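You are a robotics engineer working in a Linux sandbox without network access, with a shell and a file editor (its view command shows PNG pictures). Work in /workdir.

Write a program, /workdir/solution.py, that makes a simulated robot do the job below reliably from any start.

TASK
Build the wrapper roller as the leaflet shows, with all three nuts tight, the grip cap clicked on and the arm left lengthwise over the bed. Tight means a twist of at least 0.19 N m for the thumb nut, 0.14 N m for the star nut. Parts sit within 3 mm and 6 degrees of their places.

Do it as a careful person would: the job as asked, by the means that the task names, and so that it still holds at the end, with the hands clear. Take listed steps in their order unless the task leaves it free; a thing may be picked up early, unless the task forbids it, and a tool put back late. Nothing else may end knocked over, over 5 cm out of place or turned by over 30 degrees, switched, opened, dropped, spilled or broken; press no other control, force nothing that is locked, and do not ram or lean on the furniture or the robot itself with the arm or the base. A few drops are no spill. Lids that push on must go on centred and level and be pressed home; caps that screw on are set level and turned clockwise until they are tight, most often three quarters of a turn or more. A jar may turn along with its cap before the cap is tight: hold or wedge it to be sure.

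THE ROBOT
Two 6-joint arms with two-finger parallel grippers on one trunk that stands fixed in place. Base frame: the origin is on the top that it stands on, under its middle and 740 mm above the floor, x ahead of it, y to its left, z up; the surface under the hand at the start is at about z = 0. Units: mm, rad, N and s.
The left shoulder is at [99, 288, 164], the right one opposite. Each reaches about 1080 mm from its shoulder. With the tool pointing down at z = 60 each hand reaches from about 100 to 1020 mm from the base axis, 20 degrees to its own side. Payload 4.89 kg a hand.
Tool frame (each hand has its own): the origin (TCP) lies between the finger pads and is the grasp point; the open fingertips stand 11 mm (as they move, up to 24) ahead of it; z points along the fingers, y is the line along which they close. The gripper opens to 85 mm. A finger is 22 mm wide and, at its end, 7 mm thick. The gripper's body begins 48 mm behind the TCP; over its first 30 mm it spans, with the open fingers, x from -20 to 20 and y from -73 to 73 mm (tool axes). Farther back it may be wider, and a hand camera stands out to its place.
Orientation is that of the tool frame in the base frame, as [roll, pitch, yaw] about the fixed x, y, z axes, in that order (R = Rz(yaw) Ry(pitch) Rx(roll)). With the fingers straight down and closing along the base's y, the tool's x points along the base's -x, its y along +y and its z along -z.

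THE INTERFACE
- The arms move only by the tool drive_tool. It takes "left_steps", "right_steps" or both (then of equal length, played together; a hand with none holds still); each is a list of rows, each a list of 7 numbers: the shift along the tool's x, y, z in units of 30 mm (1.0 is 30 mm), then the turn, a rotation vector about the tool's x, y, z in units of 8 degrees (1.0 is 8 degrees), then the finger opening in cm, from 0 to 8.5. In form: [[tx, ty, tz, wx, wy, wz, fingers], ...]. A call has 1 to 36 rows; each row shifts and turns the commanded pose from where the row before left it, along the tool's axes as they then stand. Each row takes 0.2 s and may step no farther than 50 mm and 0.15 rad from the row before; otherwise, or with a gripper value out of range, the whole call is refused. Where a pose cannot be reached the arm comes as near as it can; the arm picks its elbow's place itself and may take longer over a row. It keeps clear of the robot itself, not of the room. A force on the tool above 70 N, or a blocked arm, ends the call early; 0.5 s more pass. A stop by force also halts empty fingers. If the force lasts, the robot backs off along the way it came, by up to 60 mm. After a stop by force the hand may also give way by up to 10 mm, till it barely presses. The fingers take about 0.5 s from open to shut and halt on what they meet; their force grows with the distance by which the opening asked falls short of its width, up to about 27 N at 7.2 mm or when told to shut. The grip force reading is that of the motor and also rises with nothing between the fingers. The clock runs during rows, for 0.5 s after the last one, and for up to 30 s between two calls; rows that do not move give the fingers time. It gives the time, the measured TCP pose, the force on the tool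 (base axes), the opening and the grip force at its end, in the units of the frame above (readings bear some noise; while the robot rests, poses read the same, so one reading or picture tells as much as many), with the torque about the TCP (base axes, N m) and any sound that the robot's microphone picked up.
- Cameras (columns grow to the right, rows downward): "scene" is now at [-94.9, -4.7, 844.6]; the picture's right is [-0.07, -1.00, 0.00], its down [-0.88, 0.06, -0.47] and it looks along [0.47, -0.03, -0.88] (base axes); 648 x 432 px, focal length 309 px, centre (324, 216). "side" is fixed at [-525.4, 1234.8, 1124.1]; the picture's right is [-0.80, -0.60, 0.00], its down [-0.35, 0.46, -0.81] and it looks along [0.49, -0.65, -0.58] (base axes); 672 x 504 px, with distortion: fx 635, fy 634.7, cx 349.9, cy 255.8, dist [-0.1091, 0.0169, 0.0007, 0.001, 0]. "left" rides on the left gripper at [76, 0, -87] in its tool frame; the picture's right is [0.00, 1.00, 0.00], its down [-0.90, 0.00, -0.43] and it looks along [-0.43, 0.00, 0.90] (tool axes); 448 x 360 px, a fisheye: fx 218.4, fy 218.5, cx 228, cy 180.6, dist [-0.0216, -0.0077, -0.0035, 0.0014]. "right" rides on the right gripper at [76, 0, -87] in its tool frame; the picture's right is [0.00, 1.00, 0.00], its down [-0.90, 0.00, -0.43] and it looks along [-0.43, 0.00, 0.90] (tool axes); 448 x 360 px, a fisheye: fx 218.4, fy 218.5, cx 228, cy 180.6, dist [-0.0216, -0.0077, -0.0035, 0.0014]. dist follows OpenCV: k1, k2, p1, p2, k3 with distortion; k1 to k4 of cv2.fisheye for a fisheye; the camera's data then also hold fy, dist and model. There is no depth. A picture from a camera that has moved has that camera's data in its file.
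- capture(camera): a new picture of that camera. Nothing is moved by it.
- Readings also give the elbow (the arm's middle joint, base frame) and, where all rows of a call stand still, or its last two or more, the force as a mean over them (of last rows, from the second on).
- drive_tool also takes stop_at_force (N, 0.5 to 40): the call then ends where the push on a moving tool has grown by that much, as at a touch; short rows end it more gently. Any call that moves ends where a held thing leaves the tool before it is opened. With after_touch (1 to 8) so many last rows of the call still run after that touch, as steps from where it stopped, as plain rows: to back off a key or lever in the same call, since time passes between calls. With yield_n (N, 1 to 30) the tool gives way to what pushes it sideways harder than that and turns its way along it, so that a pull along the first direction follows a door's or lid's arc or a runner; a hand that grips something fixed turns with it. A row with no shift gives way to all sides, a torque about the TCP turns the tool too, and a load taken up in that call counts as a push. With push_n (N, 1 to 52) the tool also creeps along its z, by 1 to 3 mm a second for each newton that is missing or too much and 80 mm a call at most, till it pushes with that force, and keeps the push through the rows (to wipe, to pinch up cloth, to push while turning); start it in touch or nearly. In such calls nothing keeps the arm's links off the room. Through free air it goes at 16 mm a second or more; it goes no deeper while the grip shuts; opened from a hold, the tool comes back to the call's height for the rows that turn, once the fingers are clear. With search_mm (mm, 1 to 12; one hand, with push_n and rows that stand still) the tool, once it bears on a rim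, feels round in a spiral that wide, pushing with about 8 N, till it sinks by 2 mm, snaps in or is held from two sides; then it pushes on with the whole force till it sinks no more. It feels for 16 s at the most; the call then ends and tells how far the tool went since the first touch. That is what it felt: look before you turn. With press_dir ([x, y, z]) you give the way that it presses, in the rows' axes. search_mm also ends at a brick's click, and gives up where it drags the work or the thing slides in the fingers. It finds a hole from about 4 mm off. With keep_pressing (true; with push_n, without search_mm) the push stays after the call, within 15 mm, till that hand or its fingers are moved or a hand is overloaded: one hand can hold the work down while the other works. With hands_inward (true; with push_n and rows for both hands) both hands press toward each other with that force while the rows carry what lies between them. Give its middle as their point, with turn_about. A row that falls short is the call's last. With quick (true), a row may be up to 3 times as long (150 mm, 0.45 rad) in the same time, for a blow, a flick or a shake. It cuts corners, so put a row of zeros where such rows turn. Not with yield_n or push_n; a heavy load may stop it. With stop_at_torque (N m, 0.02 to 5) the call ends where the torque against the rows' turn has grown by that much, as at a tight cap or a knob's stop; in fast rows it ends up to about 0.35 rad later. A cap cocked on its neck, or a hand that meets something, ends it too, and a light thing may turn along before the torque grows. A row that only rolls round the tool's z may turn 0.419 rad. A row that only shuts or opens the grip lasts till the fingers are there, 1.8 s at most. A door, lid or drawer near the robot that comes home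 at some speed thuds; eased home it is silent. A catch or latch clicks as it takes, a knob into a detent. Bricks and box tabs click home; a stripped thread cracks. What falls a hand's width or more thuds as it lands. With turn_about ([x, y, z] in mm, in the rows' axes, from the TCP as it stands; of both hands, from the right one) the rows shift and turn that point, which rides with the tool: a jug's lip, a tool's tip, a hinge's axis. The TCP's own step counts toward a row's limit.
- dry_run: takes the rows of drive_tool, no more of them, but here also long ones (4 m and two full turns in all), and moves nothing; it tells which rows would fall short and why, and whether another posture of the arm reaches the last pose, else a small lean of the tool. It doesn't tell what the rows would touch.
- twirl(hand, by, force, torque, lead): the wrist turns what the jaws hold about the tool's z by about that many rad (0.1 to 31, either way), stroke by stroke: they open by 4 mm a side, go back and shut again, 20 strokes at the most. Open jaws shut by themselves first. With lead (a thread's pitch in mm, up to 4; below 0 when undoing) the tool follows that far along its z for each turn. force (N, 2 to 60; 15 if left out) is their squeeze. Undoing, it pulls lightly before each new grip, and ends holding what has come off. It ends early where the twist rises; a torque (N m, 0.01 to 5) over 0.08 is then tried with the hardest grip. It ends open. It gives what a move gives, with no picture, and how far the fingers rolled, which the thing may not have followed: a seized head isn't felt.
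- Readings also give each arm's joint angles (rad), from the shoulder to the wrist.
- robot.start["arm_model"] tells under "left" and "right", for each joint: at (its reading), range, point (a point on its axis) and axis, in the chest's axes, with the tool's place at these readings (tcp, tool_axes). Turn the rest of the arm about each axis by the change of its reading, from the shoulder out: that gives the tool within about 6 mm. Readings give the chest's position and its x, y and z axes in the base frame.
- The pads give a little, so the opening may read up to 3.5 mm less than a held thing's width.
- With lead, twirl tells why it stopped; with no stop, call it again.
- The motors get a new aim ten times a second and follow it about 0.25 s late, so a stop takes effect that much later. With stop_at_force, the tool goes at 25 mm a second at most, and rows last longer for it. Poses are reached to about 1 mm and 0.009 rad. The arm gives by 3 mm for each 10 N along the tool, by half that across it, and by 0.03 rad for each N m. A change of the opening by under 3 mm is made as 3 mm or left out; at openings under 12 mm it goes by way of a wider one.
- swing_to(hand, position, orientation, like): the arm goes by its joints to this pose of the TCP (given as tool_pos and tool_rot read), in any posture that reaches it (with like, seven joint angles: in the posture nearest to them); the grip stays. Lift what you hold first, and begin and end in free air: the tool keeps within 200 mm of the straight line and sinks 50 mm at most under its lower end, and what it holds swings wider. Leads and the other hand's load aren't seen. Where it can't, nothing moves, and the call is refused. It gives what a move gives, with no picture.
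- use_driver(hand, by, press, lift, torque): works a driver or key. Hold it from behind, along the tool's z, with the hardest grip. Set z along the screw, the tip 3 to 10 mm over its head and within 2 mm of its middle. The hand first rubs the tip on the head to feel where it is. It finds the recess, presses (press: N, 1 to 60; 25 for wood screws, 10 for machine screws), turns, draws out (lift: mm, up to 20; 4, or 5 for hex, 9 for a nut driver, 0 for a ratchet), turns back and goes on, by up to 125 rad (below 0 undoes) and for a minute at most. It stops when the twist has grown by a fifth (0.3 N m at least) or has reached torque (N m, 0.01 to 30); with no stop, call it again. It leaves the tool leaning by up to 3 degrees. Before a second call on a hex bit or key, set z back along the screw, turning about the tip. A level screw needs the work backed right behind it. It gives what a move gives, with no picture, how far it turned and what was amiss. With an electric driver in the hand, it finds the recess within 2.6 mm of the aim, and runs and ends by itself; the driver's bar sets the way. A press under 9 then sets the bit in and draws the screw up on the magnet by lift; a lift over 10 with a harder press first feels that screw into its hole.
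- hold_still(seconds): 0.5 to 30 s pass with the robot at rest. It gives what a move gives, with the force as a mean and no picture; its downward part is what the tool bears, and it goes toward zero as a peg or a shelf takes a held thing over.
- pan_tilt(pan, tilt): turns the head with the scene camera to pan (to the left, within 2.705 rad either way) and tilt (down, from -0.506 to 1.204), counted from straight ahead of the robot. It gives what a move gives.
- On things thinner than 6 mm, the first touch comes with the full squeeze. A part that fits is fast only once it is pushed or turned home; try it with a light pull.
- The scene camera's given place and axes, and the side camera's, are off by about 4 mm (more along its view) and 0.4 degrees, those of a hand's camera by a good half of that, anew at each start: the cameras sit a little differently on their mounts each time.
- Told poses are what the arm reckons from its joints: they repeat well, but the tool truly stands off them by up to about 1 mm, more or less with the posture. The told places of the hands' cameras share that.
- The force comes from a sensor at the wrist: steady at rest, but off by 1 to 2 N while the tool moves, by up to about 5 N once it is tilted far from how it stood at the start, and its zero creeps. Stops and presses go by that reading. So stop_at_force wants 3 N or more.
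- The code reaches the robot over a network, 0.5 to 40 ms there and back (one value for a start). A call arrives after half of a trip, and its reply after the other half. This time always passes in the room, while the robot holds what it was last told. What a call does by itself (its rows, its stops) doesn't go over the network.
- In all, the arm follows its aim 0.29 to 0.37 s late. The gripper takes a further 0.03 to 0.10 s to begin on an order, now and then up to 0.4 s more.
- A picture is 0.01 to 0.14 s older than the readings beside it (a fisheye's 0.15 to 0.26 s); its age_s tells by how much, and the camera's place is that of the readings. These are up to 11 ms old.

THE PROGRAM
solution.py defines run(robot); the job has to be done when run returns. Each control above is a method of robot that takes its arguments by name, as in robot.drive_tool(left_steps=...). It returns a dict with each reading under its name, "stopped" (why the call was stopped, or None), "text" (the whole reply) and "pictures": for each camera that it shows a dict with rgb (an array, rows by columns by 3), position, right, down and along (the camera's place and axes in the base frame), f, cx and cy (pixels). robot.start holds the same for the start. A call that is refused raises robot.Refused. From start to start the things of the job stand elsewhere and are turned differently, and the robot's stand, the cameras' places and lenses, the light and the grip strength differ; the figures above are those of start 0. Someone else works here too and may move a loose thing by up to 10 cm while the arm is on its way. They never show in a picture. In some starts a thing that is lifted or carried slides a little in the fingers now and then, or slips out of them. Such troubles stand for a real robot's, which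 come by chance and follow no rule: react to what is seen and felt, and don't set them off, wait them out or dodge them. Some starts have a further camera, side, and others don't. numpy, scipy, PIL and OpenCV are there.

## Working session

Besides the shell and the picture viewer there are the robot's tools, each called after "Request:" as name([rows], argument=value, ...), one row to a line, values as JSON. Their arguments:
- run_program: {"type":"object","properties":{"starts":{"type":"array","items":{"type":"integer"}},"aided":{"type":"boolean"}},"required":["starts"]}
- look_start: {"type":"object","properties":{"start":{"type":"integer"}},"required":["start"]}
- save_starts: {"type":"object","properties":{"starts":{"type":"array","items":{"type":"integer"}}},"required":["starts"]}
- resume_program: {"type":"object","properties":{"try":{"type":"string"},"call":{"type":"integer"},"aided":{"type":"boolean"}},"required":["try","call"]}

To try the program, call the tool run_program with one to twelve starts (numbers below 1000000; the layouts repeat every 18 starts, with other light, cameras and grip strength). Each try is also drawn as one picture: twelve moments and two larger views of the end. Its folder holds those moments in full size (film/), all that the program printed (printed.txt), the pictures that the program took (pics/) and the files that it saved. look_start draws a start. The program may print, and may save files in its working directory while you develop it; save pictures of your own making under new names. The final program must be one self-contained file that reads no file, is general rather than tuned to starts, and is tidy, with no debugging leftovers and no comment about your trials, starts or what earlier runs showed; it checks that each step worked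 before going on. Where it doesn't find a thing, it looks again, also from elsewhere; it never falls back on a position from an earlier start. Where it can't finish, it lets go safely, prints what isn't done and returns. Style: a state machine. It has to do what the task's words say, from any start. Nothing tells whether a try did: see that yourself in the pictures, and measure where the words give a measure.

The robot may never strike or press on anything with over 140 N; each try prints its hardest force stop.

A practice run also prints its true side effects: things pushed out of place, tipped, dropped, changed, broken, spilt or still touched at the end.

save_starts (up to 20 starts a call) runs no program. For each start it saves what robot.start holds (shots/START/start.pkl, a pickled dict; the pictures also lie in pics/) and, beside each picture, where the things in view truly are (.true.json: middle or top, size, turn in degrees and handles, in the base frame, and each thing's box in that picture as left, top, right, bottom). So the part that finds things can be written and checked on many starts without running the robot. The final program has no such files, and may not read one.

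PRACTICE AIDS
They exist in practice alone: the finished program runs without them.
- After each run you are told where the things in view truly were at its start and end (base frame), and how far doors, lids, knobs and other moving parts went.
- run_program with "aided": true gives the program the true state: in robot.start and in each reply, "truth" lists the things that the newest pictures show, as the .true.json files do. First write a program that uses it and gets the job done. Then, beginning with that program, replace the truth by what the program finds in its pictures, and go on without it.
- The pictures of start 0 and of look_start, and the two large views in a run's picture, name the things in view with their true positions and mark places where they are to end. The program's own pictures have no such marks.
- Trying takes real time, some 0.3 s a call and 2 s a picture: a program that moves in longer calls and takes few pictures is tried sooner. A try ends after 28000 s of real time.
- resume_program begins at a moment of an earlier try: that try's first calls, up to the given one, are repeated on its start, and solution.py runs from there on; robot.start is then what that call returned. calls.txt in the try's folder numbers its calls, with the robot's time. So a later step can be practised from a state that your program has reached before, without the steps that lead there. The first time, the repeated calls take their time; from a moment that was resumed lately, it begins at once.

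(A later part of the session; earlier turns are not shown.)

```bash
cd /workdir && cat src/d_motion.py src/e_plan.py
```

```text
# ---------------------------------------------------------------------------------------------
# The arms
# ---------------------------------------------------------------------------------------------

DOWN = np.diag([-1.0, 1.0, -1.0, 1.0])      # fingers down, closing along y, camera toward -x
UPPER_ARM, FOREARM, WRIST_LINK, WRIST_OFFSET, TOOL_LENGTH = 425.0, 392.0, 100.0, 134.0, 242.0
WRIST_RANGE, PAD = 172 * DEG, 11.0
STIFFNESS = 3.2                             # N for each mm that the arm gives along the tool
SENSOR_LEVER = 0.11                         # m from the force sensor to the TCP
MOST_ROWS, ROW_SHIFT, ROW_TURN, ROW_ROLL = 36, 42.0, 0.135, 0.4


def rod(start, end, radius, margin=0.0):
    """Balls (x, y, z, radius) that fill a rod."""
    count = int(np.linalg.norm(np.subtract(end, start)) / radius) + 2
    return np.c_[np.linspace(start, end, count), np.full(count, radius + margin)]


def moved_balls(pose, balls):
    return np.c_[apply(pose, balls[:, :3]), balls[:, 3]]


@functools.lru_cache(maxsize=None)
def gripper_balls(opening):
    """The gripper with its camera in the tool frame, with the gap that each piece should keep."""
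    tip, gap, swing = fingertip(opening), opening / 2, 0.8 * (1 - opening / FULL_OPENING) - 0.13
    knuckle = np.array([0, 30.6 + 31.8 * math.cos(swing), 31.8 * math.sin(swing) - 83.5])
    rods = [rod((0, -22, -69), (0, 22, -69), 21, 2), rod((0, 0, -108), (0, 0, -150), 39, 5),
            rod((45, 0, -102), (78, 0, -96), 27, 5)]
    for x, y in itertools.product((-1, 1), repeat=2):
        mirror, elbow = np.array([x, y, 1]), np.array([7, gap + 25, tip - 51])
        pieces = [rod((7, gap + 3.8, tip - 4), (7, gap + 3.8, tip - 36), 3.8),
                  [(PAD, gap, tip, 0), (PAD, gap + 7.5, tip, 0)],
                  rod((6, gap + 7, tip - 32), elbow, 6.5, 1.5), rod(elbow, knuckle + [7, 0, 0], 6.5, 2),
                  rod((14, 13, -77), (14, gap + 8, tip - 44.5), 6, 1.5)]
        rods.append(np.vstack(pieces) * np.r_[mirror, 1])
    return np.vstack(rods)


def line(start, goal):
    """The straight way between two poses, as a function from 0..1 to poses."""
    way, about = goal[:3, 3] - start[:3, 3], rotation_of(inverse(start) @ goal)
    return lambda t: shift(*t * way) @ start @ turn(*t * about)


def backed(pose, height):
    """The tool drawn back along its own axis until it has risen by `height`, unless it leans very far."""
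    return pose @ shift(z=height / min(pose[2, 2], -0.7))


def righted(pose):
    """The tool turned about the TCP to point straight down."""
    return place(*pose[:3, 3], math.atan2(-pose[1, 0] - pose[0, 1], pose[1, 1] - pose[0, 0])) @ DOWN


def rows_needed(leg):
    poses = [leg(t) for t in np.linspace(0, 1, 9)]
    steps = [inverse(a) @ b for a, b in zip(poses, poses[1:])]
    return 8 * max(max(np.linalg.norm(step[:3, 3]) / ROW_SHIFT, np.linalg.norm(rotation_of(step)) / ROW_TURN)
                   for step in steps)


def eased(leg, speed=1.0):
    """Poses along a leg, one for each row, that start and end gently."""
    needed = rows_needed(leg)
    for count in itertools.count(1):
        ramp = np.minimum(np.arange(count), np.arange(count)[::-1])
        sizes = np.minimum(speed, 0.18 + 0.3 * ramp)
        if sizes.sum() >= needed:
            return [leg(t) for t in np.cumsum(sizes) / sizes.sum()]


def rows_between(poses, opening):
    steps = [inverse(a) @ b for a, b in zip(poses, poses[1:])]
    return [np.r_[step[:3, 3] / 30, rotation_of(step) / (8 * DEG), opening / 10].tolist() for step in steps]


class Hand:
    """One arm with its gripper and camera."""

    def __init__(self, robot, side):
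        self.robot, self.side = robot, side
        self.outward = 1 if side == "left" else -1
        self.shoulder = np.add(robot.start["chest position"], robot.start["arm_model"][side]["point"][0])
        self.mount = np.eye(4)                 # how the camera sits off its told place
        self.opening = FULL_OPENING            # as asked; `width` is as read
        self.heard = False                     # whether something has snapped home
        self.read(robot.start)

    def read(self, reply):
        self.pose = shift(*reply[f"{self.side}_tool_pos"])
        self.pose[:3, :3] = Rotation.from_euler("xyz", reply[f"{self.side}_tool_rot"]).as_matrix()
        self.heard |= any(word in str(reply.get("heard")) for word in ("snap", "click"))
        self.width = reply[f"{self.side}_gripper_width"]
        force = np.array(reply[f"{self.side}_ft_force"])
        self.force = np.array(reply.get(f"{self.side}_mean force", force))
        self.torque = reply[f"{self.side}_torque"] + np.cross(SENSOR_LEVER * self.pose[:3, 2], force - self.force)
        return reply

    # Where the arm can be

    def posture(self, pose):
        """The arm's heading, the wrist's reach along it, and the wrist's three turns."""
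        x, y, _ = apply(pose, (0, 0, -TOOL_LENGTH)) - self.shoulder
        reach = math.sqrt(max(x * x + y * y - WRIST_OFFSET ** 2, 0.0))
        heading = wrap(math.atan2(y, x) + self.outward * math.atan2(WRIST_OFFSET, reach))
        wrist = turn(z=-heading) @ pose @ DOWN
        return (heading, reach, math.atan2(wrist[0, 2], wrist[2, 2]), -math.asin(np.clip(wrist[1, 2], -1, 1)),
                math.atan2(wrist[1, 0], wrist[1, 1]))

    def fold(self, pose):
        """The wrist and the joint at the forearm's end, from the shoulder and along the arm's heading."""
        _, reach, pitch, _, _ = self.posture(pose)
        wrist = np.array([reach, -self.outward * WRIST_OFFSET, pose[2, 3] - TOOL_LENGTH * pose[2, 2] - self.shoulder[2]])
        return wrist, wrist - WRIST_LINK * np.array([math.cos(pitch), 0, -math.sin(pitch)])

    def cramp(self, pose):
        """How near the arm is to the ends of its travel: 0 at ease, 1 at the most."""
        span = math.hypot(*self.fold(pose)[1][::2])
        return max(0.0, (210 - span) / 85, (abs(self.posture(pose)[4]) - WRIST_RANGE) / (30 * DEG) + 1)

    def links(self, pose):
        """Balls around the links next to the shoulder and next to the wrist; None if out of reach."""
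        (heading, reach, _, _, roll), (wrist, joint) = self.posture(pose), self.fold(pose)
        span = math.hypot(joint[0], joint[2])
        if reach < 95 or not 125 < span < UPPER_ARM + FOREARM - 25 or abs(roll) > WRIST_RANGE or abs(heading) > 2.9:
            return None
        rise = math.atan2(joint[2], joint[0]) + math.acos(
            (UPPER_ARM ** 2 + span ** 2 - FOREARM ** 2) / (2 * UPPER_ARM * span))
        elbow, aside = UPPER_ARM * np.array([math.cos(rise), 0, math.sin(rise)]), wrist * [0, 1, 0]
        frame = place(*self.shoulder, heading)
        inner = [rod((0, 0, -150), (0, 0, 0), 62), rod((0, 0, 0), aside, 58), rod(aside, aside + elbow, 45)]
        outer = [rod(elbow, joint - aside, 45, 15), rod(joint - aside, joint, 48, 15), rod(joint, wrist, 48, 15),
                 rod(wrist, apply(inverse(frame) @ pose, (0, 0, -170)), 45, 10)]
        return moved_balls(frame, np.vstack(inner)), moved_balls(frame, np.vstack(outer))

    def body(self, pose):
        """The room that the whole arm takes up."""
        gripper = moved_balls(pose, rod((0, 0, -40), (0, 0, -130), 85))
        return Shape(Balls(np.vstack([gripper, *(self.links(pose) or ())])))

    def rest(self, heading):
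        """A pose high up and out of the other arm's way."""
        out = shift(380, -self.outward * WRIST_OFFSET, 350)
        return place(*self.shoulder[:2], yaw=self.outward * heading) @ out @ DOWN

    def gaps(self, poses, opening, room, load=None):
        """For each pose the gaps between the pieces of the arm, or of its load, and everything else."""
        tool = gripper_balls(round(opening))
        if load is not None:
            tool = np.vstack([tool, np.c_[load, np.zeros(len(load))]])
        balls, own = [], []
        for pose in poses:
            links = self.links(pose)
            if links is None:
                balls.append(np.zeros((1, 4)))
                own.append(np.array([-1e3]))
                continue
            inner, outer = links
            ends = moved_balls(pose, tool)
            balls.append(np.vstack([ends, outer]))
            to_inner = Balls(inner).distance(ends[:, :3]) - ends[:, 3]
            own.append(np.r_[to_inner, np.full(len(outer), np.inf)])
        joined = np.vstack(balls)
        gaps = np.minimum(room.distance(joined[:, :3]) - joined[:, 3], np.concatenate(own))
        return np.split(gaps, np.cumsum([len(some) for some in balls])[:-1])

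    def arc(self, start, goal, bend):
        """The way round the shoulder between two poses, drawn in by `bend`; a load stays level."""
        a, b = np.array(self.posture(start)), np.array(self.posture(goal))
        spin = b[0] + b[4] - a[0] - a[4]
        rest = rotation_of(inverse(turn(z=spin) @ start) @ goal)
        chord = (a[1] + b[1]) / 2 * (1 - math.cos((b[0] - a[0]) / 2))

        def at(t):
            heading, reach = (a + t * (b - a))[:2]
            reach = max(reach - 4 * t * (1 - t) * (0 if bend is None else chord + bend), min(a[1], b[1], 220))
            pose = turn(z=t * spin) @ start @ turn(*t * rest)
            wrist = apply(place(*self.shoulder, heading), (reach, -self.outward * WRIST_OFFSET, 0))
            pose[:2, 3] = wrist[:2] + TOOL_LENGTH * pose[:2, 2]
            pose[2, 3] += t * (goal[2, 3] - start[2, 3])
            return pose
        return at

    def routes(self, start, goal, opening, room, load=None):
        """Clear ways between two poses, the lowest first: up from the one, over, and down to the other."""
        tool = gripper_balls(round(opening))[:, :3] if load is None else load

        def least_gap(leg, first=0):
            ts = np.linspace(0, 1, int(2 * rows_needed(leg)) + 3)[first:]
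            return min(gaps.min() for gaps in self.gaps([leg(t) for t in ts], opening, room, load))

        def way_up(pose, height):
            rise = max(0.0, height - apply(pose, tool)[:, 2].min())
            choices = [raised(pose, rise), backed(pose, rise)] + [raised(righted(pose), rise)] * (load is None)
            tops = [min(gaps.min(), 14.0) for gaps in self.gaps(choices, opening, room, load)]
            for number in np.argsort(np.negative(tops), kind="stable"):
                if number < 2 or least_gap(line(pose, choices[number]), 1) > -3:
                    return choices[number], tops[number]

        for height in (40,) * (load is not None) + (60,) * bool(apart(start, goal) < 30) + (90, 140, 200, 290):
            ends, gaps = zip(way_up(start, height), way_up(goal, height))
            wanted = min(gaps) - 2
            for bend in (0, None, 90) * bool(wanted > (11 if height == 40 else -12)):
                leg = self.arc(*ends, bend)
                if least_gap(leg) > wanted:
                    yield [line(start, ends[0]), leg, line(ends[1], goal)]

    def can_follow(self, legs):
        """Asks the robot whether the arm can go along these legs from where it stands."""
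        counts = np.array([rows_needed(leg) for leg in legs]) + 0.01
        counts = np.ceil(counts * min(0.5, (MOST_ROWS - len(legs)) / counts.sum())).astype(int)
        poses = [leg(t) for leg, count in zip(legs, counts) for t in np.linspace(0, 1, count + 1)[1:]]
        try:
            reply = self.robot.dry_run(**{f"{self.side}_steps": rows_between([self.pose] + poses, self.opening)})
        except self.robot.Refused:
            return False
        return "every row is in reach" in reply["text"]

    # Moves

    def drive(self, poses, settle=2, **options):
        """Takes the tool through poses, a row for each. Returns the last reply."""
        poses = [self.pose] + poses
        rows = rows_between(poses + poses[-1:] * settle, self.opening)
        for first in range(0, len(rows), MOST_ROWS):
            reply = self.read(self.robot.drive_tool(**{f"{self.side}_steps": rows[first:first + MOST_ROWS]}, **options))
            if "left the tool" in str(reply["stopped"]):
                raise Setback(f"something has slipped out of the {self.side} hand")
            if reply["stopped"]:
                break
        return reply

    def follow(self, legs, speed=1.0):
        """Goes along legs. If the arm meets something, it goes back a little of the way it came."""
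        poses = [self.pose] + [pose for leg in legs if rows_needed(leg) > 0.02 for pose in eased(leg, speed)]
        stopped = poses[1:] and self.drive(poses[1:])["stopped"]
        misses = [np.linalg.norm((pose - self.pose)[:3, 3]) + 100 * abs(pose - self.pose)[:3, :3].max() for pose in poses]
        if stopped:
            reached = int(np.argmin(misses))
            self.drive(eased(line(self.pose, poses[max(0, reached - 2)]), 0.5))
        if stopped or misses[-1] > 12:
            raise Setback(f"the {self.side} arm did not get there")

    def move(self, goal, speed=1.0):
        self.follow([line(self.pose, goal)], speed)

    def try_travel(self, goal, room, load=None, tries=2):
        """Goes to a pose if the arm can get there, gently if it carries something. Returns whether it did."""
        routes = self.routes(self.pose, goal, max(self.opening, self.width), room, load)
        for legs in itertools.islice(routes, tries):
            if self.can_follow(legs):
                self.follow(legs, 1.0 if load is None else 0.6)
                return True
        return False

    def travel(self, goal, room, load=None):
        if not self.try_travel(goal, room, load, 15):
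            raise Setback(f"the {self.side} arm has no clear way")

    def draw_back(self, heights, room):
        """Draws the tool back along its axis by the first of these heights for which there is room, if any."""
        poses = [backed(self.pose, height) for height in heights]
        now, *then = [gaps.min() for gaps in self.gaps([self.pose] + poses, self.opening, room)]
        for pose, gap in zip(poses, then):
            if gap > min(now - 3, 0) and self.can_follow([line(self.pose, pose)]):
                return self.move(pose, 0.5)

    def feel(self, way, force, step=2.0, lead_in=()):
        """Shifts the tool in short steps. Returns whether it stopped at a touch. It does not turn
        the tool, because the wrist follows small turns poorly and the tool would stray."""
        start = lead_in[-1] if lead_in else np.zeros(3)
        ways = np.linspace(start, way, max(1, round(np.linalg.norm(way - start) / step)) + 1)[1:]
        poses = [shift(*part) @ self.pose for part in (*lead_in, *ways)]
        return bool(self.drive(poses, 3, stop_at_force=force)["stopped"])

    def lower(self, way, force, rise=0.0):
        """Rises if told to, makes the level part of a shift, and feels its way straight down."""
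        over = np.r_[way[:2], rise]
        return self.feel(way, force, lead_in=[over * (0, 0, 1)] * bool(rise) + [over] * 2)

    def screw(self, angle, pitch, torque, step):
        """Turns the tool clockwise down a thread. Returns the angle turned, and whether the twist stopped it."""
< truncated lines 284-298 >
...g = 0.0
        self.read(self.robot.drive_tool(**{f"{self.side}_steps": rows}))

    def set_fingers(self, opening):
        self.opening = min(opening, FULL_OPENING)
        self.drive([], settle=3)

    def look(self):
        return View(self.robot.capture(camera=self.side)["pictures"][self.side], self.pose, self.width, self.mount)
# ---------------------------------------------------------------------------------------------
# The leaflet's steps, and how each part is held
# ---------------------------------------------------------------------------------------------

@dataclass(eq=False)
class Step:
    name: str
    kind: Kind
    on_arm: bool                   # whether `seat` is in the swing arm's frame or in the bed's
    seat: np.ndarray
    entry: float                   # the height over its seat at which the part meets what guides it
    leeway: float = 5.5            # a touch at most this high over the seat is taken for the seat
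    torque: float = 0.0            # N m, at which a nut counts as tight
    pitch: float = 0.0
    push: float = 0.0              # N at the most, for a push fit
    releases: tuple = ((0, 0),)    # tilts about the part's x, each with the gap it leaves over the seat
    aside: bool = False            # whether the part is only put down, to be taken anew


def leaflet_steps():
    def on_bed(name, kind, z, **more):
        return Step(name, KINDS[kind], False, shift(z=z), PIVOT_TOP - z, **more)

    def on_arm(name, kind, x, y, z, top, **more):
        return Step(name, KINDS[kind], True, shift(x, y, z), top - z, **more)

    forks = list(zip(("inner", "outer"), FORKS))
    return [on_bed("lower pivot collar", "collar", BED_TOP),
            on_bed("swing arm", "swing arm", BED_TOP + 8),
            on_bed("upper pivot collar", "collar", BED_TOP + 8 + HUB_TOP),
            on_bed("star nut", "star nut", PIVOT_SHOULDER + 0.3, torque=0.14, pitch=1.25),
            *[on_arm(f"{end} bearing block", "bearing block", x, 0, POCKET_FLOOR, FORK_TOP, leeway=1.8)
              for end, x in forks],
            on_arm("wiper", "wiper", MIDDLE, BAR_Y, BAR_TOP, WIPER_PIN_TOP),
            on_arm("drum", "drum", MIDDLE, 0, POCKET_FLOOR + 9.1, FORK_TOP + 4.5,
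                   releases=((52, 8.5), (35, 18), (20, 24.5), (0, 35))),
            *[on_arm(f"{end} cover", "cover", x, 0, FORK_TOP, STUD_TOP) for end, x in forks],
            *[on_arm(f"{end} thumb nut", "thumb nut", x, PIN_Y, FORK_TOP + 10, STUD_TOP, torque=0.19, pitch=1.0)
              for end, x in forks],
            on_arm("handle collar", "collar", POST, 0, HANDLE_FOOT, POST_TOP),
            on_arm("grip", "grip", POST, 0, HANDLE_FOOT + 8, POST_TOP),
            on_arm("grip cap", "cap", POST, 0, POST_SHOULDER + 1, POST_TOP, push=52)]


@dataclass
class Hold:
    """The pads close along the part's y, turned by `across`, and may lean about that line."""
    width: float
    floor: float                   # how far down the part the pads reach
    leans: tuple = (0, 15, -15, 25, -25, 35, -35)
    spot: tuple = (0, 0)
    across: float = 0.0

    def corner(self, lean):
        """Where the pads' lowest corner lies: toward the side of the lean, and above the part's origin."""
        return PAD * max(0.0, 1 - abs(lean) / (40 * DEG)), self.floor

    def tool(self, lean):
        """The tool's pose in the part's frame."""
        side, (aside, height) = math.copysign(1, lean), self.corner(lean)
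        return (place(*self.spot, height, self.across) @ shift(side * aside) @ turn(y=lean) @ DOWN
                @ shift(side * PAD, 0, -fingertip(self.width)))


class PocketHold(Hold):
    """For a bearing block: a corner of the pads dips between the posts of the fork."""

    def corner(self, lean):
        return 11.7 * math.cos(2 * lean), self.floor - 11.7 * abs(math.sin(2 * lean))


HOLDS = {"collar": Hold(32, 1.8),
         "swing arm": Hold(13.6, 2.5, (0,), (167, BAR_Y)),
         "star nut": Hold(31.5, 5),
         "bearing block": PocketHold(14, 27.8, (32, 40, -32), across=90 * DEG),
         "wiper": Hold(14, 8),
         "drum": Hold(38.6, -6, (0,)),
         "cover": Hold(64, 1.8),
         "thumb nut": Hold(26.5, 5),
         "grip": Hold(32, 48),
         "cap": Hold(24, 3.5)}
STROKE, PLAY = 120 * DEG, 0.6      # of the wrist on a nut; of a part on its stud
SPARE = 15.0                       # how much wider than a part the fingers stand on their way down
LOOK_BACK, HOVER = 60.0, 32.0      # how far the hand stays back to look at a part, and at its seat


def lying(pose):
    """The one of a part's axes that points up the most."""
    axis = abs(pose[2, :3]).argmax()
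    return tuple(int(np.sign(pose[2, axis])) * (number == axis) for number in range(3))


def next_up(kind, up):
    """What points up after a quarter turn that brings a tumbled part nearer to upright."""
    return UP if up != OVER and np.ptp(kind.hull, axis=0) @ abs(np.cross(up, UP)) < 70 else SIDE


def turning_grasp(kind, up, lean, side):
    """The width between the pads and the tool's pose in the frame of a tumbled part. The tool
    leans from `up` toward what will be up next, so it is clear of the table both times."""
    up, new = np.array(up), np.array(next_up(kind, up))
    across, middle = side * np.cross(up, new), kind.middle()
    low_now, low_then = (max((kind.hull @ way).min() + 1.8, middle @ way - 14) for way in (up, new))
    tip = (low_now + PAD * math.sin(lean)) * up + (low_then + PAD * math.cos(lean)) * new + middle * abs(across)
    width, along = np.ptp(kind.hull @ across), -math.cos(lean) * up - math.sin(lean) * new
    tool = shift(*tip - fingertip(width) * along)
    tool[:3, :3] = np.c_[np.cross(across, along), across, along]
    return width, tool


def grasps(part, step):
    """The ways to take a part for a step: a cost, the width between the pads, and the tool's pose."""
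    up, hold = lying(part.pose), HOLDS[part.kind.name]
    if up == UP:
        return [(abs(lean - 2), hold.width, hold.tool(lean * DEG)) for lean in ((0,) if step.torque else hold.leans)]
    leans = (60, 45, 30) if up == OVER else (30, 45, 60)
    return [(4 * number, *turning_grasp(part.kind, up, lean * DEG, side))
            for number, lean in enumerate(leans) for side in (1, -1)]


def alike_poses(part):
    """The poses at which a part would look and lie as it does."""
    kind, up = part.kind, lying(part.pose)
    flips = [np.eye(4)] + [kind.spun(math.pi, 0, 0)] * (kind.flips and up != UP)
    poses = [part.pose @ flip @ like for flip in flips for like in kind.likenesses()]
    return [pose for pose in poses if pose[2, :3] @ up > part.pose[2, :3] @ up - 0.02]


# ---------------------------------------------------------------------------------------------
# What is known of the bench
# ---------------------------------------------------------------------------------------------

TABLE = Shape(Box((-2e3, 2e3), (-2e3, 2e3), (-100, 0)))
MAST = Shape(Cylinder(50, (0, 90)), Box((-100, 60), (-45, 45), (80, 120)), Cylinder(25, (0, 900)))


class Bench:
    def __init__(self, hands):
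        self.feet = Shape(*[Cylinder(66, (0, 120), hand.shoulder[:2]) for hand in hands])
        self.bed = self.arm = self.leaflet = None      # poses; `arm` once it is on the pivot
        self.loose = []                                # parts on the table
        self.fitted = []                               # steps that are done
        self.stands = {}                               # the shapes of those that parts were taken from
        self.idle = Shape()                            # the arm that waits

    def all_loose(self, kind):
        return [part for part in self.loose if part.kind is kind]

    def base(self, step):
        return self.arm if step.on_arm else self.bed

    def seat(self, step):
        return self.arm if step.kind is ARM and step in self.fitted else self.base(step) @ step.seat

    def fitted_parts(self, skip=None):
        return sum((step.kind.shape.at(self.seat(step)) for step in self.fitted if step.kind is not skip), Shape())

    def fixtures(self):
        if self.bed is None:
            return MAST
        fixed = MAST + LEAFLET.at(self.leaflet) + (PLATE + PIVOT).at(self.bed)
        return sum(self.stands.values(), fixed + self.fitted_parts())

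    def masked(self, views):
        """The same views, in which known things hide what lies behind them."""
        return [view.behind(self.fixtures() + self.feet) for view in views]

    def things(self, without=None):
        around = Shape() if self.bed is None else SURROUNDINGS.at(self.leaflet)
        return sum((part.shape() for part in self.loose if part is not without), self.fixtures() + around)

    def room(self, without=None, idle=None):
        """All that the working arm has to keep clear of."""
        return TABLE + self.things(without) + (self.idle if idle is None else idle)

    def free_spot(self, part, up, hands):
        """A pose for a part, with one of its axes up, on a free spot of the table that is easy to reach."""
        spots = level_grid(np.arange(230, 480, 15), np.arange(-480, 481, 15), 15).reshape(-1, 3)
        free = np.minimum(self.things(part).distance(spots) - np.ptp(part.kind.hull, axis=0)[:2].max() / 2, 75)
        reach = np.minimum(cdist(spots[:, :2], [hand.shoulder[:2] for hand in hands]).min(1), 330)
        spot = spots[(free + 0.5 * reach - 0.05 * np.linalg.norm(spots - part.middle(), axis=1)).argmax()]
        rest = part.kind.rest(up)
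        return shift(*(spot - apply(rest, part.kind.middle()))[:2]) @ rest

    def unknown(self, part):
        """Whether something sighted rests on the table or on the bed, where no known thing is."""
        middle, foot = part.middle(), apply(part.pose, part.kind.hull)[:, 2].min()
        outside = PLATE.at(self.bed).distance(np.array([[*middle[:2], BED_TOP / 2]]))[0]
        borne = outside < 15 if foot > BED_TOP - 1 and not part.kind.stand else outside > -4
        taken = self.fixtures() + self.feet + SURROUNDINGS.at(self.leaflet)
        return (borne and taken.distance(middle[None])[0] > 2
                and not any(part.near(other) for other in self.loose))

    def aside(self, part, pose):
        """A step that only puts a part down."""
        return Step(part.kind.name, part.kind, False, inverse(self.bed) @ pose, 0.0, aside=True)

    def move_bed(self, bed):
        if self.arm is not None:
            self.arm = bed @ inverse(self.bed) @ self.arm
        self.bed = bed

    def find_swing(self, views):
        """Finds the bed and the swing arm on it anew. Returns the angle between them."""
        views = [view.behind(self.fitted_parts(skip=ARM)) for view in views]
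        plate = fine_fit([view.behind(ARM.shape.at(self.arm)) for view in views], PLATE, self.bed, [3, 3, 0.1, 0, 0, 0.02])
        pose, _ = rough_fit(views, ARM.shape, raised(plate.pose, self.arm[2, 3]), 3, np.arange(-30, 31) * 0.6 * DEG)
        arm = fine_fit(views, ARM.shape, pose, [2, 2, 0.002, 0, 0, 0.02])
        if min(plate.quality, arm.quality) < 0.3:
            raise Setback("the swing arm was not seen on the bed")
        self.bed, self.arm = plate.pose, arm.pose
        return yaw_of(inverse(self.bed) @ self.arm)

    def locate(self, view, step):
        """Corrects the pose of what a step's part goes on. Returns whether the picture shows it."""
        view = view.behind(self.fitted_parts(skip=ARM if step.on_arm else None))
        region = (self.seat(step)[:3, 3], 100.0)
        if step.on_arm:
            shape, span, swings = ARM.shape, 4, np.arange(-9, 10) * 0.8 * DEG
        else:
            shape, span, swings = PLATE + PIVOT, 10, np.arange(-2, 3) * DEG
        pose, _ = rough_fit([view], shape, self.base(step), span, swings, region, self.base(step)[:3, 3])
        frame = pose @ step.seat
        fit = fine_fit([view], shape, pose, [3, 3, 0.002, 0, 0, 0.02], frame, (frame[:3, 3], 100.0))
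        if fit.quality > 0.35:
            self.arm, self.bed = (fit.pose, self.bed) if step.on_arm else (self.arm, fit.pose)
        return fit.quality > 0.35


# ---------------------------------------------------------------------------------------------
# Choosing a hand and a grasp
# ---------------------------------------------------------------------------------------------

def ranked(hand, options, opening, room):
    """Of the options at whose tool poses the arm is clear of the room, the roomiest, and the
    roomiest that is turned well away from it. An option is a pose to give back and a list of tool poses."""
    count = len(options[0][1])
    gaps = hand.gaps([pose for _, poses in options for pose in poses], opening, room)
    costs = []
    for number, (_, poses) in enumerate(options):
        mine = np.concatenate(gaps[number * count:(number + 1) * count])
        if mine.min() > 0 and max(map(hand.cramp, poses)) < 0.7:
            roll = max(abs(hand.posture(pose)[4]) for pose in poses)
            costs.append((np.exp(-mine / 15).mean() + 0.01 * roll ** 2, number))
    best = [options[number][0] for _, number in sorted(costs)]
    return best[:1] + [pose for pose in best if np.linalg.norm(rotation_of(inverse(best[0]) @ pose)) > 1][:1]


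def pick_options(hand, part, grasp, opening, room):
    """Those of a part's alike poses at which a hand can take it with this grasp."""
    options = [(pose, [backed(pose @ grasp, back) for back in (2.5, LOOK_BACK / 2, LOOK_BACK)])
               for pose in alike_poses(part)]
    return ranked(hand, options, opening, room)


def place_options(hand, step, seat, release, grasp, opening, room):
    """The goals at which a hand with this grasp can bring a step's part to its seat."""
    tilt, gap = release
    if step.aside:
        goals = [step.kind.spun(*yaw * DEG * seat[2, :3]) for yaw in range(0, 360, 20)]
    else:
        goals = [shift(z=gap) @ turn(x=tilt * DEG) @ like for like in step.kind.likenesses()]
    options = []
    for goal in goals:
        tool = seat @ goal @ grasp
        poses = [raised(tool, 0.5), raised(tool, max(0.5, (step.entry - gap) / 2)), hover_pose(tool, step.entry - gap)]
        if step.torque:
            poses += [raised(tool, 0.5) @ turn(z=share * STROKE) for share in np.arange(1, 7) / 6]
        options.append((goal, poses))
    return ranked(hand, options, opening, room)


def hover_pose(tool, entry):
    return backed(raised(tool, max(entry, 0.0)), HOVER)


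def next_tap(missed):
    """The likeliest place of a hole, given the places at which a part has met its rim."""
    spots = level_grid(*[np.arange(-4, 4.01, 0.1)] * 2, 0)[..., :2]
    odds = (1 + (spots ** 2).sum(2)) ** -2
    for spot in missed:
        odds *= 1 - 0.9 * np.exp(-(np.linalg.norm(spots - spot, axis=2) / PLAY) ** 4)
    return spots[np.unravel_index(cv2.GaussianBlur(odds, (0, 0), 3).argmax(), odds.shape)]


def load_points(kind, grasp):
    return apply(inverse(grasp), kind.hull[::len(kind.hull) // 150 + 1])
```

```bash
cd /workdir && sed -n 280,300p src/d_motion.py && sed -n 1,290p src/f_job.py
```

```text
        return self.feel(way, force, lead_in=[over * (0, 0, 1)] * bool(rise) + [over] * 2)

    def screw(self, angle, pitch, torque, step):
        """Turns the tool clockwise down a thread. Returns the angle turned, and whether the twist stopped it."""
        start, roll = self.pose, self.posture(self.pose)[4]
        turns = np.linspace(0, angle, math.ceil(angle / step) + 1)[1:]
        reply = self.drive([start @ shift(z=pitch * a / (2 * math.pi)) @ turn(z=a) for a in turns], 3,
                           stop_at_torque=torque)
        return roll - self.posture(self.pose)[4], bool(reply["stopped"])

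    def regrip(self, opening, back, point):
        """Opens, rolls back by an angle, brings the TCP to a point and shuts again."""
        count = math.ceil(abs(back) / ROW_ROLL)
        rows = [[0] * 6 + [opening / 10]] + [[0] * 5 + [-back / count / (8 * DEG), opening / 10] for _ in range(count)]
        self.opening = opening
        self.read(self.robot.drive_tool(**{f"{self.side}_steps": rows + rows[:1] * 2}))
        there = shift(*point - self.pose[:3, 3]) @ self.pose
        rows = rows_between([self.pose, there, there], opening) + [[0] * 7] * 4
        self.opening = 0.0
        self.read(self.robot.drive_tool(**{f"{self.side}_steps": rows}))

# ---------------------------------------------------------------------------------------------
# The state machine
# ---------------------------------------------------------------------------------------------

class State(enum.Enum):
    SURVEY = enum.auto()           # find the bed, the leaflet and the swing arm
    CALIBRATE = enum.auto()        # learn how the hand cameras sit, and find the other parts
    FIND = enum.auto()             # choose the next step's part
    SEARCH = enum.auto()           # look for a part that is missing
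    PLAN = enum.auto()             # choose a hand and a grasp
    PICK = enum.auto()
    CARRY = enum.auto()
    SET_DOWN = enum.auto()         # leave a part on the table, to take it anew
    INSERT = enum.auto()
    FASTEN = enum.auto()           # screw a nut down and tight
    PRESS = enum.auto()            # click the cap on
    VERIFY = enum.auto()
    INSPECT = enum.auto()          # see whether the swing arm lies along the bed
    STRAIGHTEN = enum.auto()
    RECOVER = enum.auto()
    FINISH = enum.auto()           # let go, stand clear and report
    STOP = enum.auto()


MOST_SETBACKS = 8                  # for one step


class Assembly:
    def __init__(self, robot):
        self.robot = robot
        self.hands = [Hand(robot, side) for side in SIDES]
        self.hand = self.hands[0]  # the one that works
        self.bench = Bench(self.hands)
        self.todo = leaflet_steps()
        self.views = []            # of the latest survey, each with the hand that took it
        self.part = None           # the part in work, at the pose at which it last lay
        self.grasp = None          # the tool in that part's frame, as planned
        self.width = 0.0           # of the part between the pads
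        self.goal = None           # where the part is to be let go, relative to its seat
        self.gap = 0.0             # how far over its seat that is
        self.held = None           # the part in the tool's frame, while it is in the fingers
        self.lost_at = None        # the point near which a missing part should be
        self.surveyed = self.calibrated = self.lengthwise = False
        self.setbacks = 0
        self.dice = np.random.default_rng(0)

    @property
    def step(self):
        return self.todo[0]

    def steps_left(self):
        return [step for step in self.todo if not step.aside]

    def run(self, state=State.SURVEY):
        while state is not State.STOP:
            try:
                state = getattr(self, state.name.lower())()
            except (Setback, self.robot.Refused) as why:
                print(f"{state.name}: {why}")
                state = State.STOP if state is State.FINISH else State.RECOVER

    # Shared moves

    def other(self, hand):
        return self.hands[1 - self.hands.index(hand)]

    def rest_pose(self, hand, spot=None):
        """Where a hand waits so that the other can work at a spot."""
        poses = [hand.rest(heading * DEG) for heading in (45, 110, 10)]
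        if spot is None:
            return poses[0]
        column = spot + np.linspace((0, 0, 0), (0, 0, 400), 9)
        return max(poses, key=lambda pose: min(hand.body(pose).distance(column).min(), 130))

    def use(self, hand, spot=None):
        """Only one hand works at a time; the other waits out of its way."""
        other = self.other(hand)
        rest = self.rest_pose(other, spot)
        if apart(other.pose, rest) > 20:
            other.opening = FULL_OPENING
            other.travel(rest, self.bench.room(idle=Shape()))
        self.hand, self.bench.idle = hand, other.body(rest)
        return hand

    def nearest_hand(self, point):
        return self.use(min(self.hands, key=lambda hand: np.linalg.norm(hand.shoulder - point)), point)

    def look_around(self):
        """Pictures of the whole table. After a setback they are taken from other places."""
        self.views = []
        offset = self.dice.uniform((0, -50), (70, 50)) * bool(self.setbacks)
        for hand in self.hands:
            self.use(hand).opening = FULL_OPENING
            ys = (540, 310, 80) if hand.side == "left" else (-580, -350, -120)
            for spot in [(450, y) for y in ys] + [(220, y) for y in ys[:0:-1]] + [(260, ys[0])]:
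                tool = turn(y=15 * DEG) @ DOWN
                pose = shift(*spot + offset, 400) @ shift(*-apply(tool, MOUNT[:3, 3])) @ tool
                if hand.try_travel(pose, self.bench.room()):
                    self.views.append((hand, hand.look()))
        return [view for _, view in self.views]

    def look_at(self, point, stances):
        """Pictures of a point from those stances that the hand can take: a roll, a lean, a distance."""
        hand = self.hand
        hand.opening = FULL_OPENING
        heading = hand.posture(shift(*point) @ DOWN)[0]
        for roll, lean, back in stances:
            toward = place(*point, heading + roll * DEG) @ turn(y=lean * DEG) @ DOWN
            if any(hand.try_travel(toward @ shift(z=-back - more), self.bench.room()) for more in (0, 50, 100)):
                yield hand.look()

    def look_down(self, point, back, count):
        stances = [(roll, 0, back) for roll in (0, 90, -90, 150)] + [(0, -25, back), (0, 20, back)]
        return list(itertools.islice(self.look_at(point, stances), count))

    def sort_out(self, views, kinds):
        """Notes the parts of these kinds that the views show lying as they were laid out."""
        bench, views = self.bench, self.bench.masked(views)
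        found = distinct([part for kind in kinds for part in find_parts(views, kind, [kind.first_rest()], bench.unknown)])
        for kind in kinds:
            wanted = sum(step.kind is kind for step in self.todo)
            bench.loose += [part for part in found if part.kind is kind and part.score > 0.45][:wanted]

    def find_seat(self, view):
        self.surveyed = self.bench.locate(view, self.step)
        if not self.surveyed:
            raise Setback(f"the seat of the {self.step.name} is not where it was")

    def holding(self):
        return self.held is not None and abs(self.hand.width - self.width) < 6

    def take_hold(self, tool):
        """Feels its way to a pose at which the part lies between the fingers, and shuts them."""
        if self.hand.feel((tool - self.hand.pose)[:3, 3], 8, 5):
            raise Setback(f"the fingers met something on the way to the {self.part.kind.name}")
        self.hand.set_fingers(self.width - 12 if self.width > 40 else 0.0)
        if not -4.5 < self.hand.width - self.width < 3:
            raise Setback(f"the fingers closed to {self.hand.width:.0f} mm on the {self.part.kind.name}")

    def let_go(self, wider):
        """Opens the fingers a little and draws the hand back."""
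        self.hand.set_fingers(self.hand.width + wider)
        self.held = None
        self.hand.draw_back((LOOK_BACK, HOVER, HOVER / 2), self.bench.room())

    # States

    def survey(self):
        bench = self.bench
        for hand in self.hands * (bench.bed is None):
            hand.move(raised(hand.pose, max(0.0, 330 - hand.pose[2, 3])))
        views = self.look_around()
        bed = find_bed(views, bench.bed)
        if bench.leaflet is None:
            bench.leaflet = find_leaflet(views, bed)
        bench.move_bed(bed)
        if bench.arm is not None:
            bench.find_swing(views)
        self.surveyed = True
        if self.calibrated:
            return State.FIND
        bench.loose = []
        self.sort_out(views, [ARM])
        if not bench.loose:
            raise Setback("the swing arm was not found")
        return State.CALIBRATE

    def calibrate(self):
        arm, = self.bench.loose
        stances = (-135, 0, 80), (-90, 20, 170), (-45, 0, 80), (45, 0, 80), (90, -15, 150), (135, 0, 80)
        for hand in self.hands[::-1]:
            spots = {fork: apply(arm.pose, (fork, 0, FORK_TOP)) for fork in FORKS}
            for fork in sorted(FORKS, key=lambda fork: abs(np.hypot(*(spots[fork] - hand.shoulder)[:2]) - 450)):
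                self.use(hand, spots[fork])
                views = list(self.look_at(spots[fork], stances))
                if len(views) >= 4:
                    hand.mount, arm.pose = find_mount(views, arm, fork)
                    break
        self.calibrated, self.setbacks = True, 0
        for hand, view in self.views:
            view.correct(hand.mount)
        self.sort_out([view for _, view in self.views], [kind for kind in KINDS.values() if kind is not ARM])
        return State.FIND

    def find(self):
        if not (self.surveyed and self.calibrated):
            return State.SURVEY
        if not self.todo:
            return State.INSPECT
        parts = self.bench.all_loose(self.step.kind)
        if self.lost_at is not None or not parts:
            return State.SEARCH
        self.part = max(parts, key=lambda part: part.score)
        return State.PLAN

    def rests(self, kind):
        """How a part may lie on its stand, on the table or on the bed."""
        rests = [raised(kind.rest(up), height) for up in kind.ups for height in (0, BED_TOP)]
        return rests + [kind.first_rest()] * bool(kind.stand)

    def search_near(self, point):
        """The step's part, if close pictures show it near a point: lying about, or on the way to its seat."""
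        step, kind, seat = self.step, self.step.kind, self.bench.seat(self.step)
        self.nearest_hand(point)
        views = self.bench.masked(self.look_down(point * (1, 1, 0), 150, 3))
        found = [part for view in views for part in sightings(view, kind, self.rests(kind), self.bench.unknown)]
        found = sorted(found, key=lambda part: -part.score)[:12]
        if np.hypot(*(apply(seat, kind.middle()) - point)[:2]) < 90:
            found += [Part(kind, raised(seat, height) @ turn(z=yaw * DEG))
                      for height in np.arange(0, step.entry + 3, 3) for yaw in ((0, 20, 40) if kind.fold == 6 else (0,))]
        return pinpoint(views, found) if views else None

    def search(self):
        """Looks near where a part was lost, and failing that wherever there seems to be one."""
        step, kind, point, self.lost_at = self.step, self.step.kind, self.lost_at, None
        part = None if point is None else self.search_near(point)
        if part is None:
            leads = find_parts(self.bench.masked(self.look_around()), kind, self.rests(kind), self.bench.unknown)
            part = next(filter(None, (self.search_near(lead.middle()) for lead in leads[:4])), None)
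        if part is None and not self.bench.all_loose(kind):
            raise Setback(f"no {kind.name} is in sight")
        if part is not None and not step.torque and self.seated(part.pose):
            return self.step_done(part.pose)
        self.bench.loose += [part] * (part is not None)
        return State.FIND

    def plan(self):
        part, step, up = self.part, self.step, lying(self.part.pose)
        seat = self.bench.seat(step)

        def cost(choice):
            hand, grasp, release = choice
            far = max(np.hypot(*(point - hand.shoulder)[:2]) for point in (part.middle(), seat[:3, 3]))
            return far / 20 + grasp[0] + 3 * release[1] + 12 * max(0, self.setbacks - 1) * self.dice.random()

        choices = itertools.product(self.hands, grasps(part, step), step.releases)
        for hand, (_, width, grasp), release in sorted(choices, key=cost) * (up == UP or step.aside):
            other = self.other(hand)
            room = self.bench.room(part, other.body(self.rest_pose(other, part.middle())))
            picks = pick_options(hand, part, grasp, width + SPARE, room)
            goals = picks and place_options(hand, step, seat, release, grasp, width + 4, room)
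            for pose, goal in itertools.product(picks, goals):
                self.use(hand, part.middle())
                self.grasp, self.width, self.goal, self.gap = grasp, width, goal, release[1]
                if self.rehearse(pose @ grasp, seat @ goal @ grasp, room):
                    part.pose = pose
                    return State.PICK
        if step.aside:
            raise Setback(f"no hand can take the {step.name}")
        spot = self.bench.free_spot(part, UP if up == UP else next_up(part.kind, up), self.hands)
        self.todo.insert(0, self.bench.aside(part, spot))
        return State.PLAN

    def rehearse(self, take, leave, room):
        """Whether the arm can fetch the part and bring it to its goal, with some room to spare at both."""
        hand, inward = self.hand, turn(z=self.hand.posture(take)[0]) @ shift(-8, 0, 14)
        look, lifted = backed(take, LOOK_BACK), backed(shift(*inward[:3, 3]) @ take, HOVER - 14)
        hover = hover_pose(leave, self.step.entry - self.gap)
        there = next(hand.routes(hand.pose, look, self.width + SPARE, room), None)
        back = there and next(hand.routes(lifted, hover, self.width, room, load_points(self.part.kind, self.grasp)), None)
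        stops = [look, take, shift(*inward[:3, 3]) @ take, lifted]
        return bool(back) and hand.can_follow(
            there + [line(a, b) for a, b in zip(stops, stops[1:])] + back + [line(hover, leave)])

    def pick(self):
        hand, part, step = self.hand, self.part, self.step
        if part.kind is ARM and not step.aside:                # once held, it hides the pivot stud
            for view in self.look_down(self.bench.seat(step)[:3, 3], 100, 1):
                self.find_seat(view)
        hand.opening = min(self.width + SPARE, FULL_OPENING)
        hand.travel(backed(part.pose @ self.grasp, LOOK_BACK), self.bench.room())
        self.bench.loose.remove(part)
        self.lost_at = part.middle()
        view = hand.look().behind(self.bench.fitted_parts())
        seen = refit(view, part, 14, np.arange(-3, 4) * 3 * DEG if part.kind.fold or lying(part.pose) != UP else (0.0,))
        if seen.score < 0.33:
            raise Setback(f"the {part.kind.name} is no longer where it was")
        part.pose = seen.pose
        hand.move(backed(part.pose @ self.grasp, HOVER))
        self.take_hold(part.pose @ self.grasp)
        self.held, self.lost_at = inverse(hand.pose) @ part.pose, None
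        self.held = shift(y=-apply(self.held, self.grasp[:3, 3])[1]) @ self.held
        self.check_hold(hand.look(), slides=())
        if part.kind.stand:
            self.bench.stands.setdefault(part.kind.name, Shape(part.kind.stand).at(part.pose))
        off = self.off_goal()
        on_stud = not step.aside and np.hypot(*off[:2]) < 3 and off[2] < step.entry - 1
        if on_stud and (step.torque or step.push):
            return State.FASTEN if step.torque else State.PRESS
        lifted = raised(hand.pose, max(14, on_stud * (step.entry + 5 - off[2])))
```

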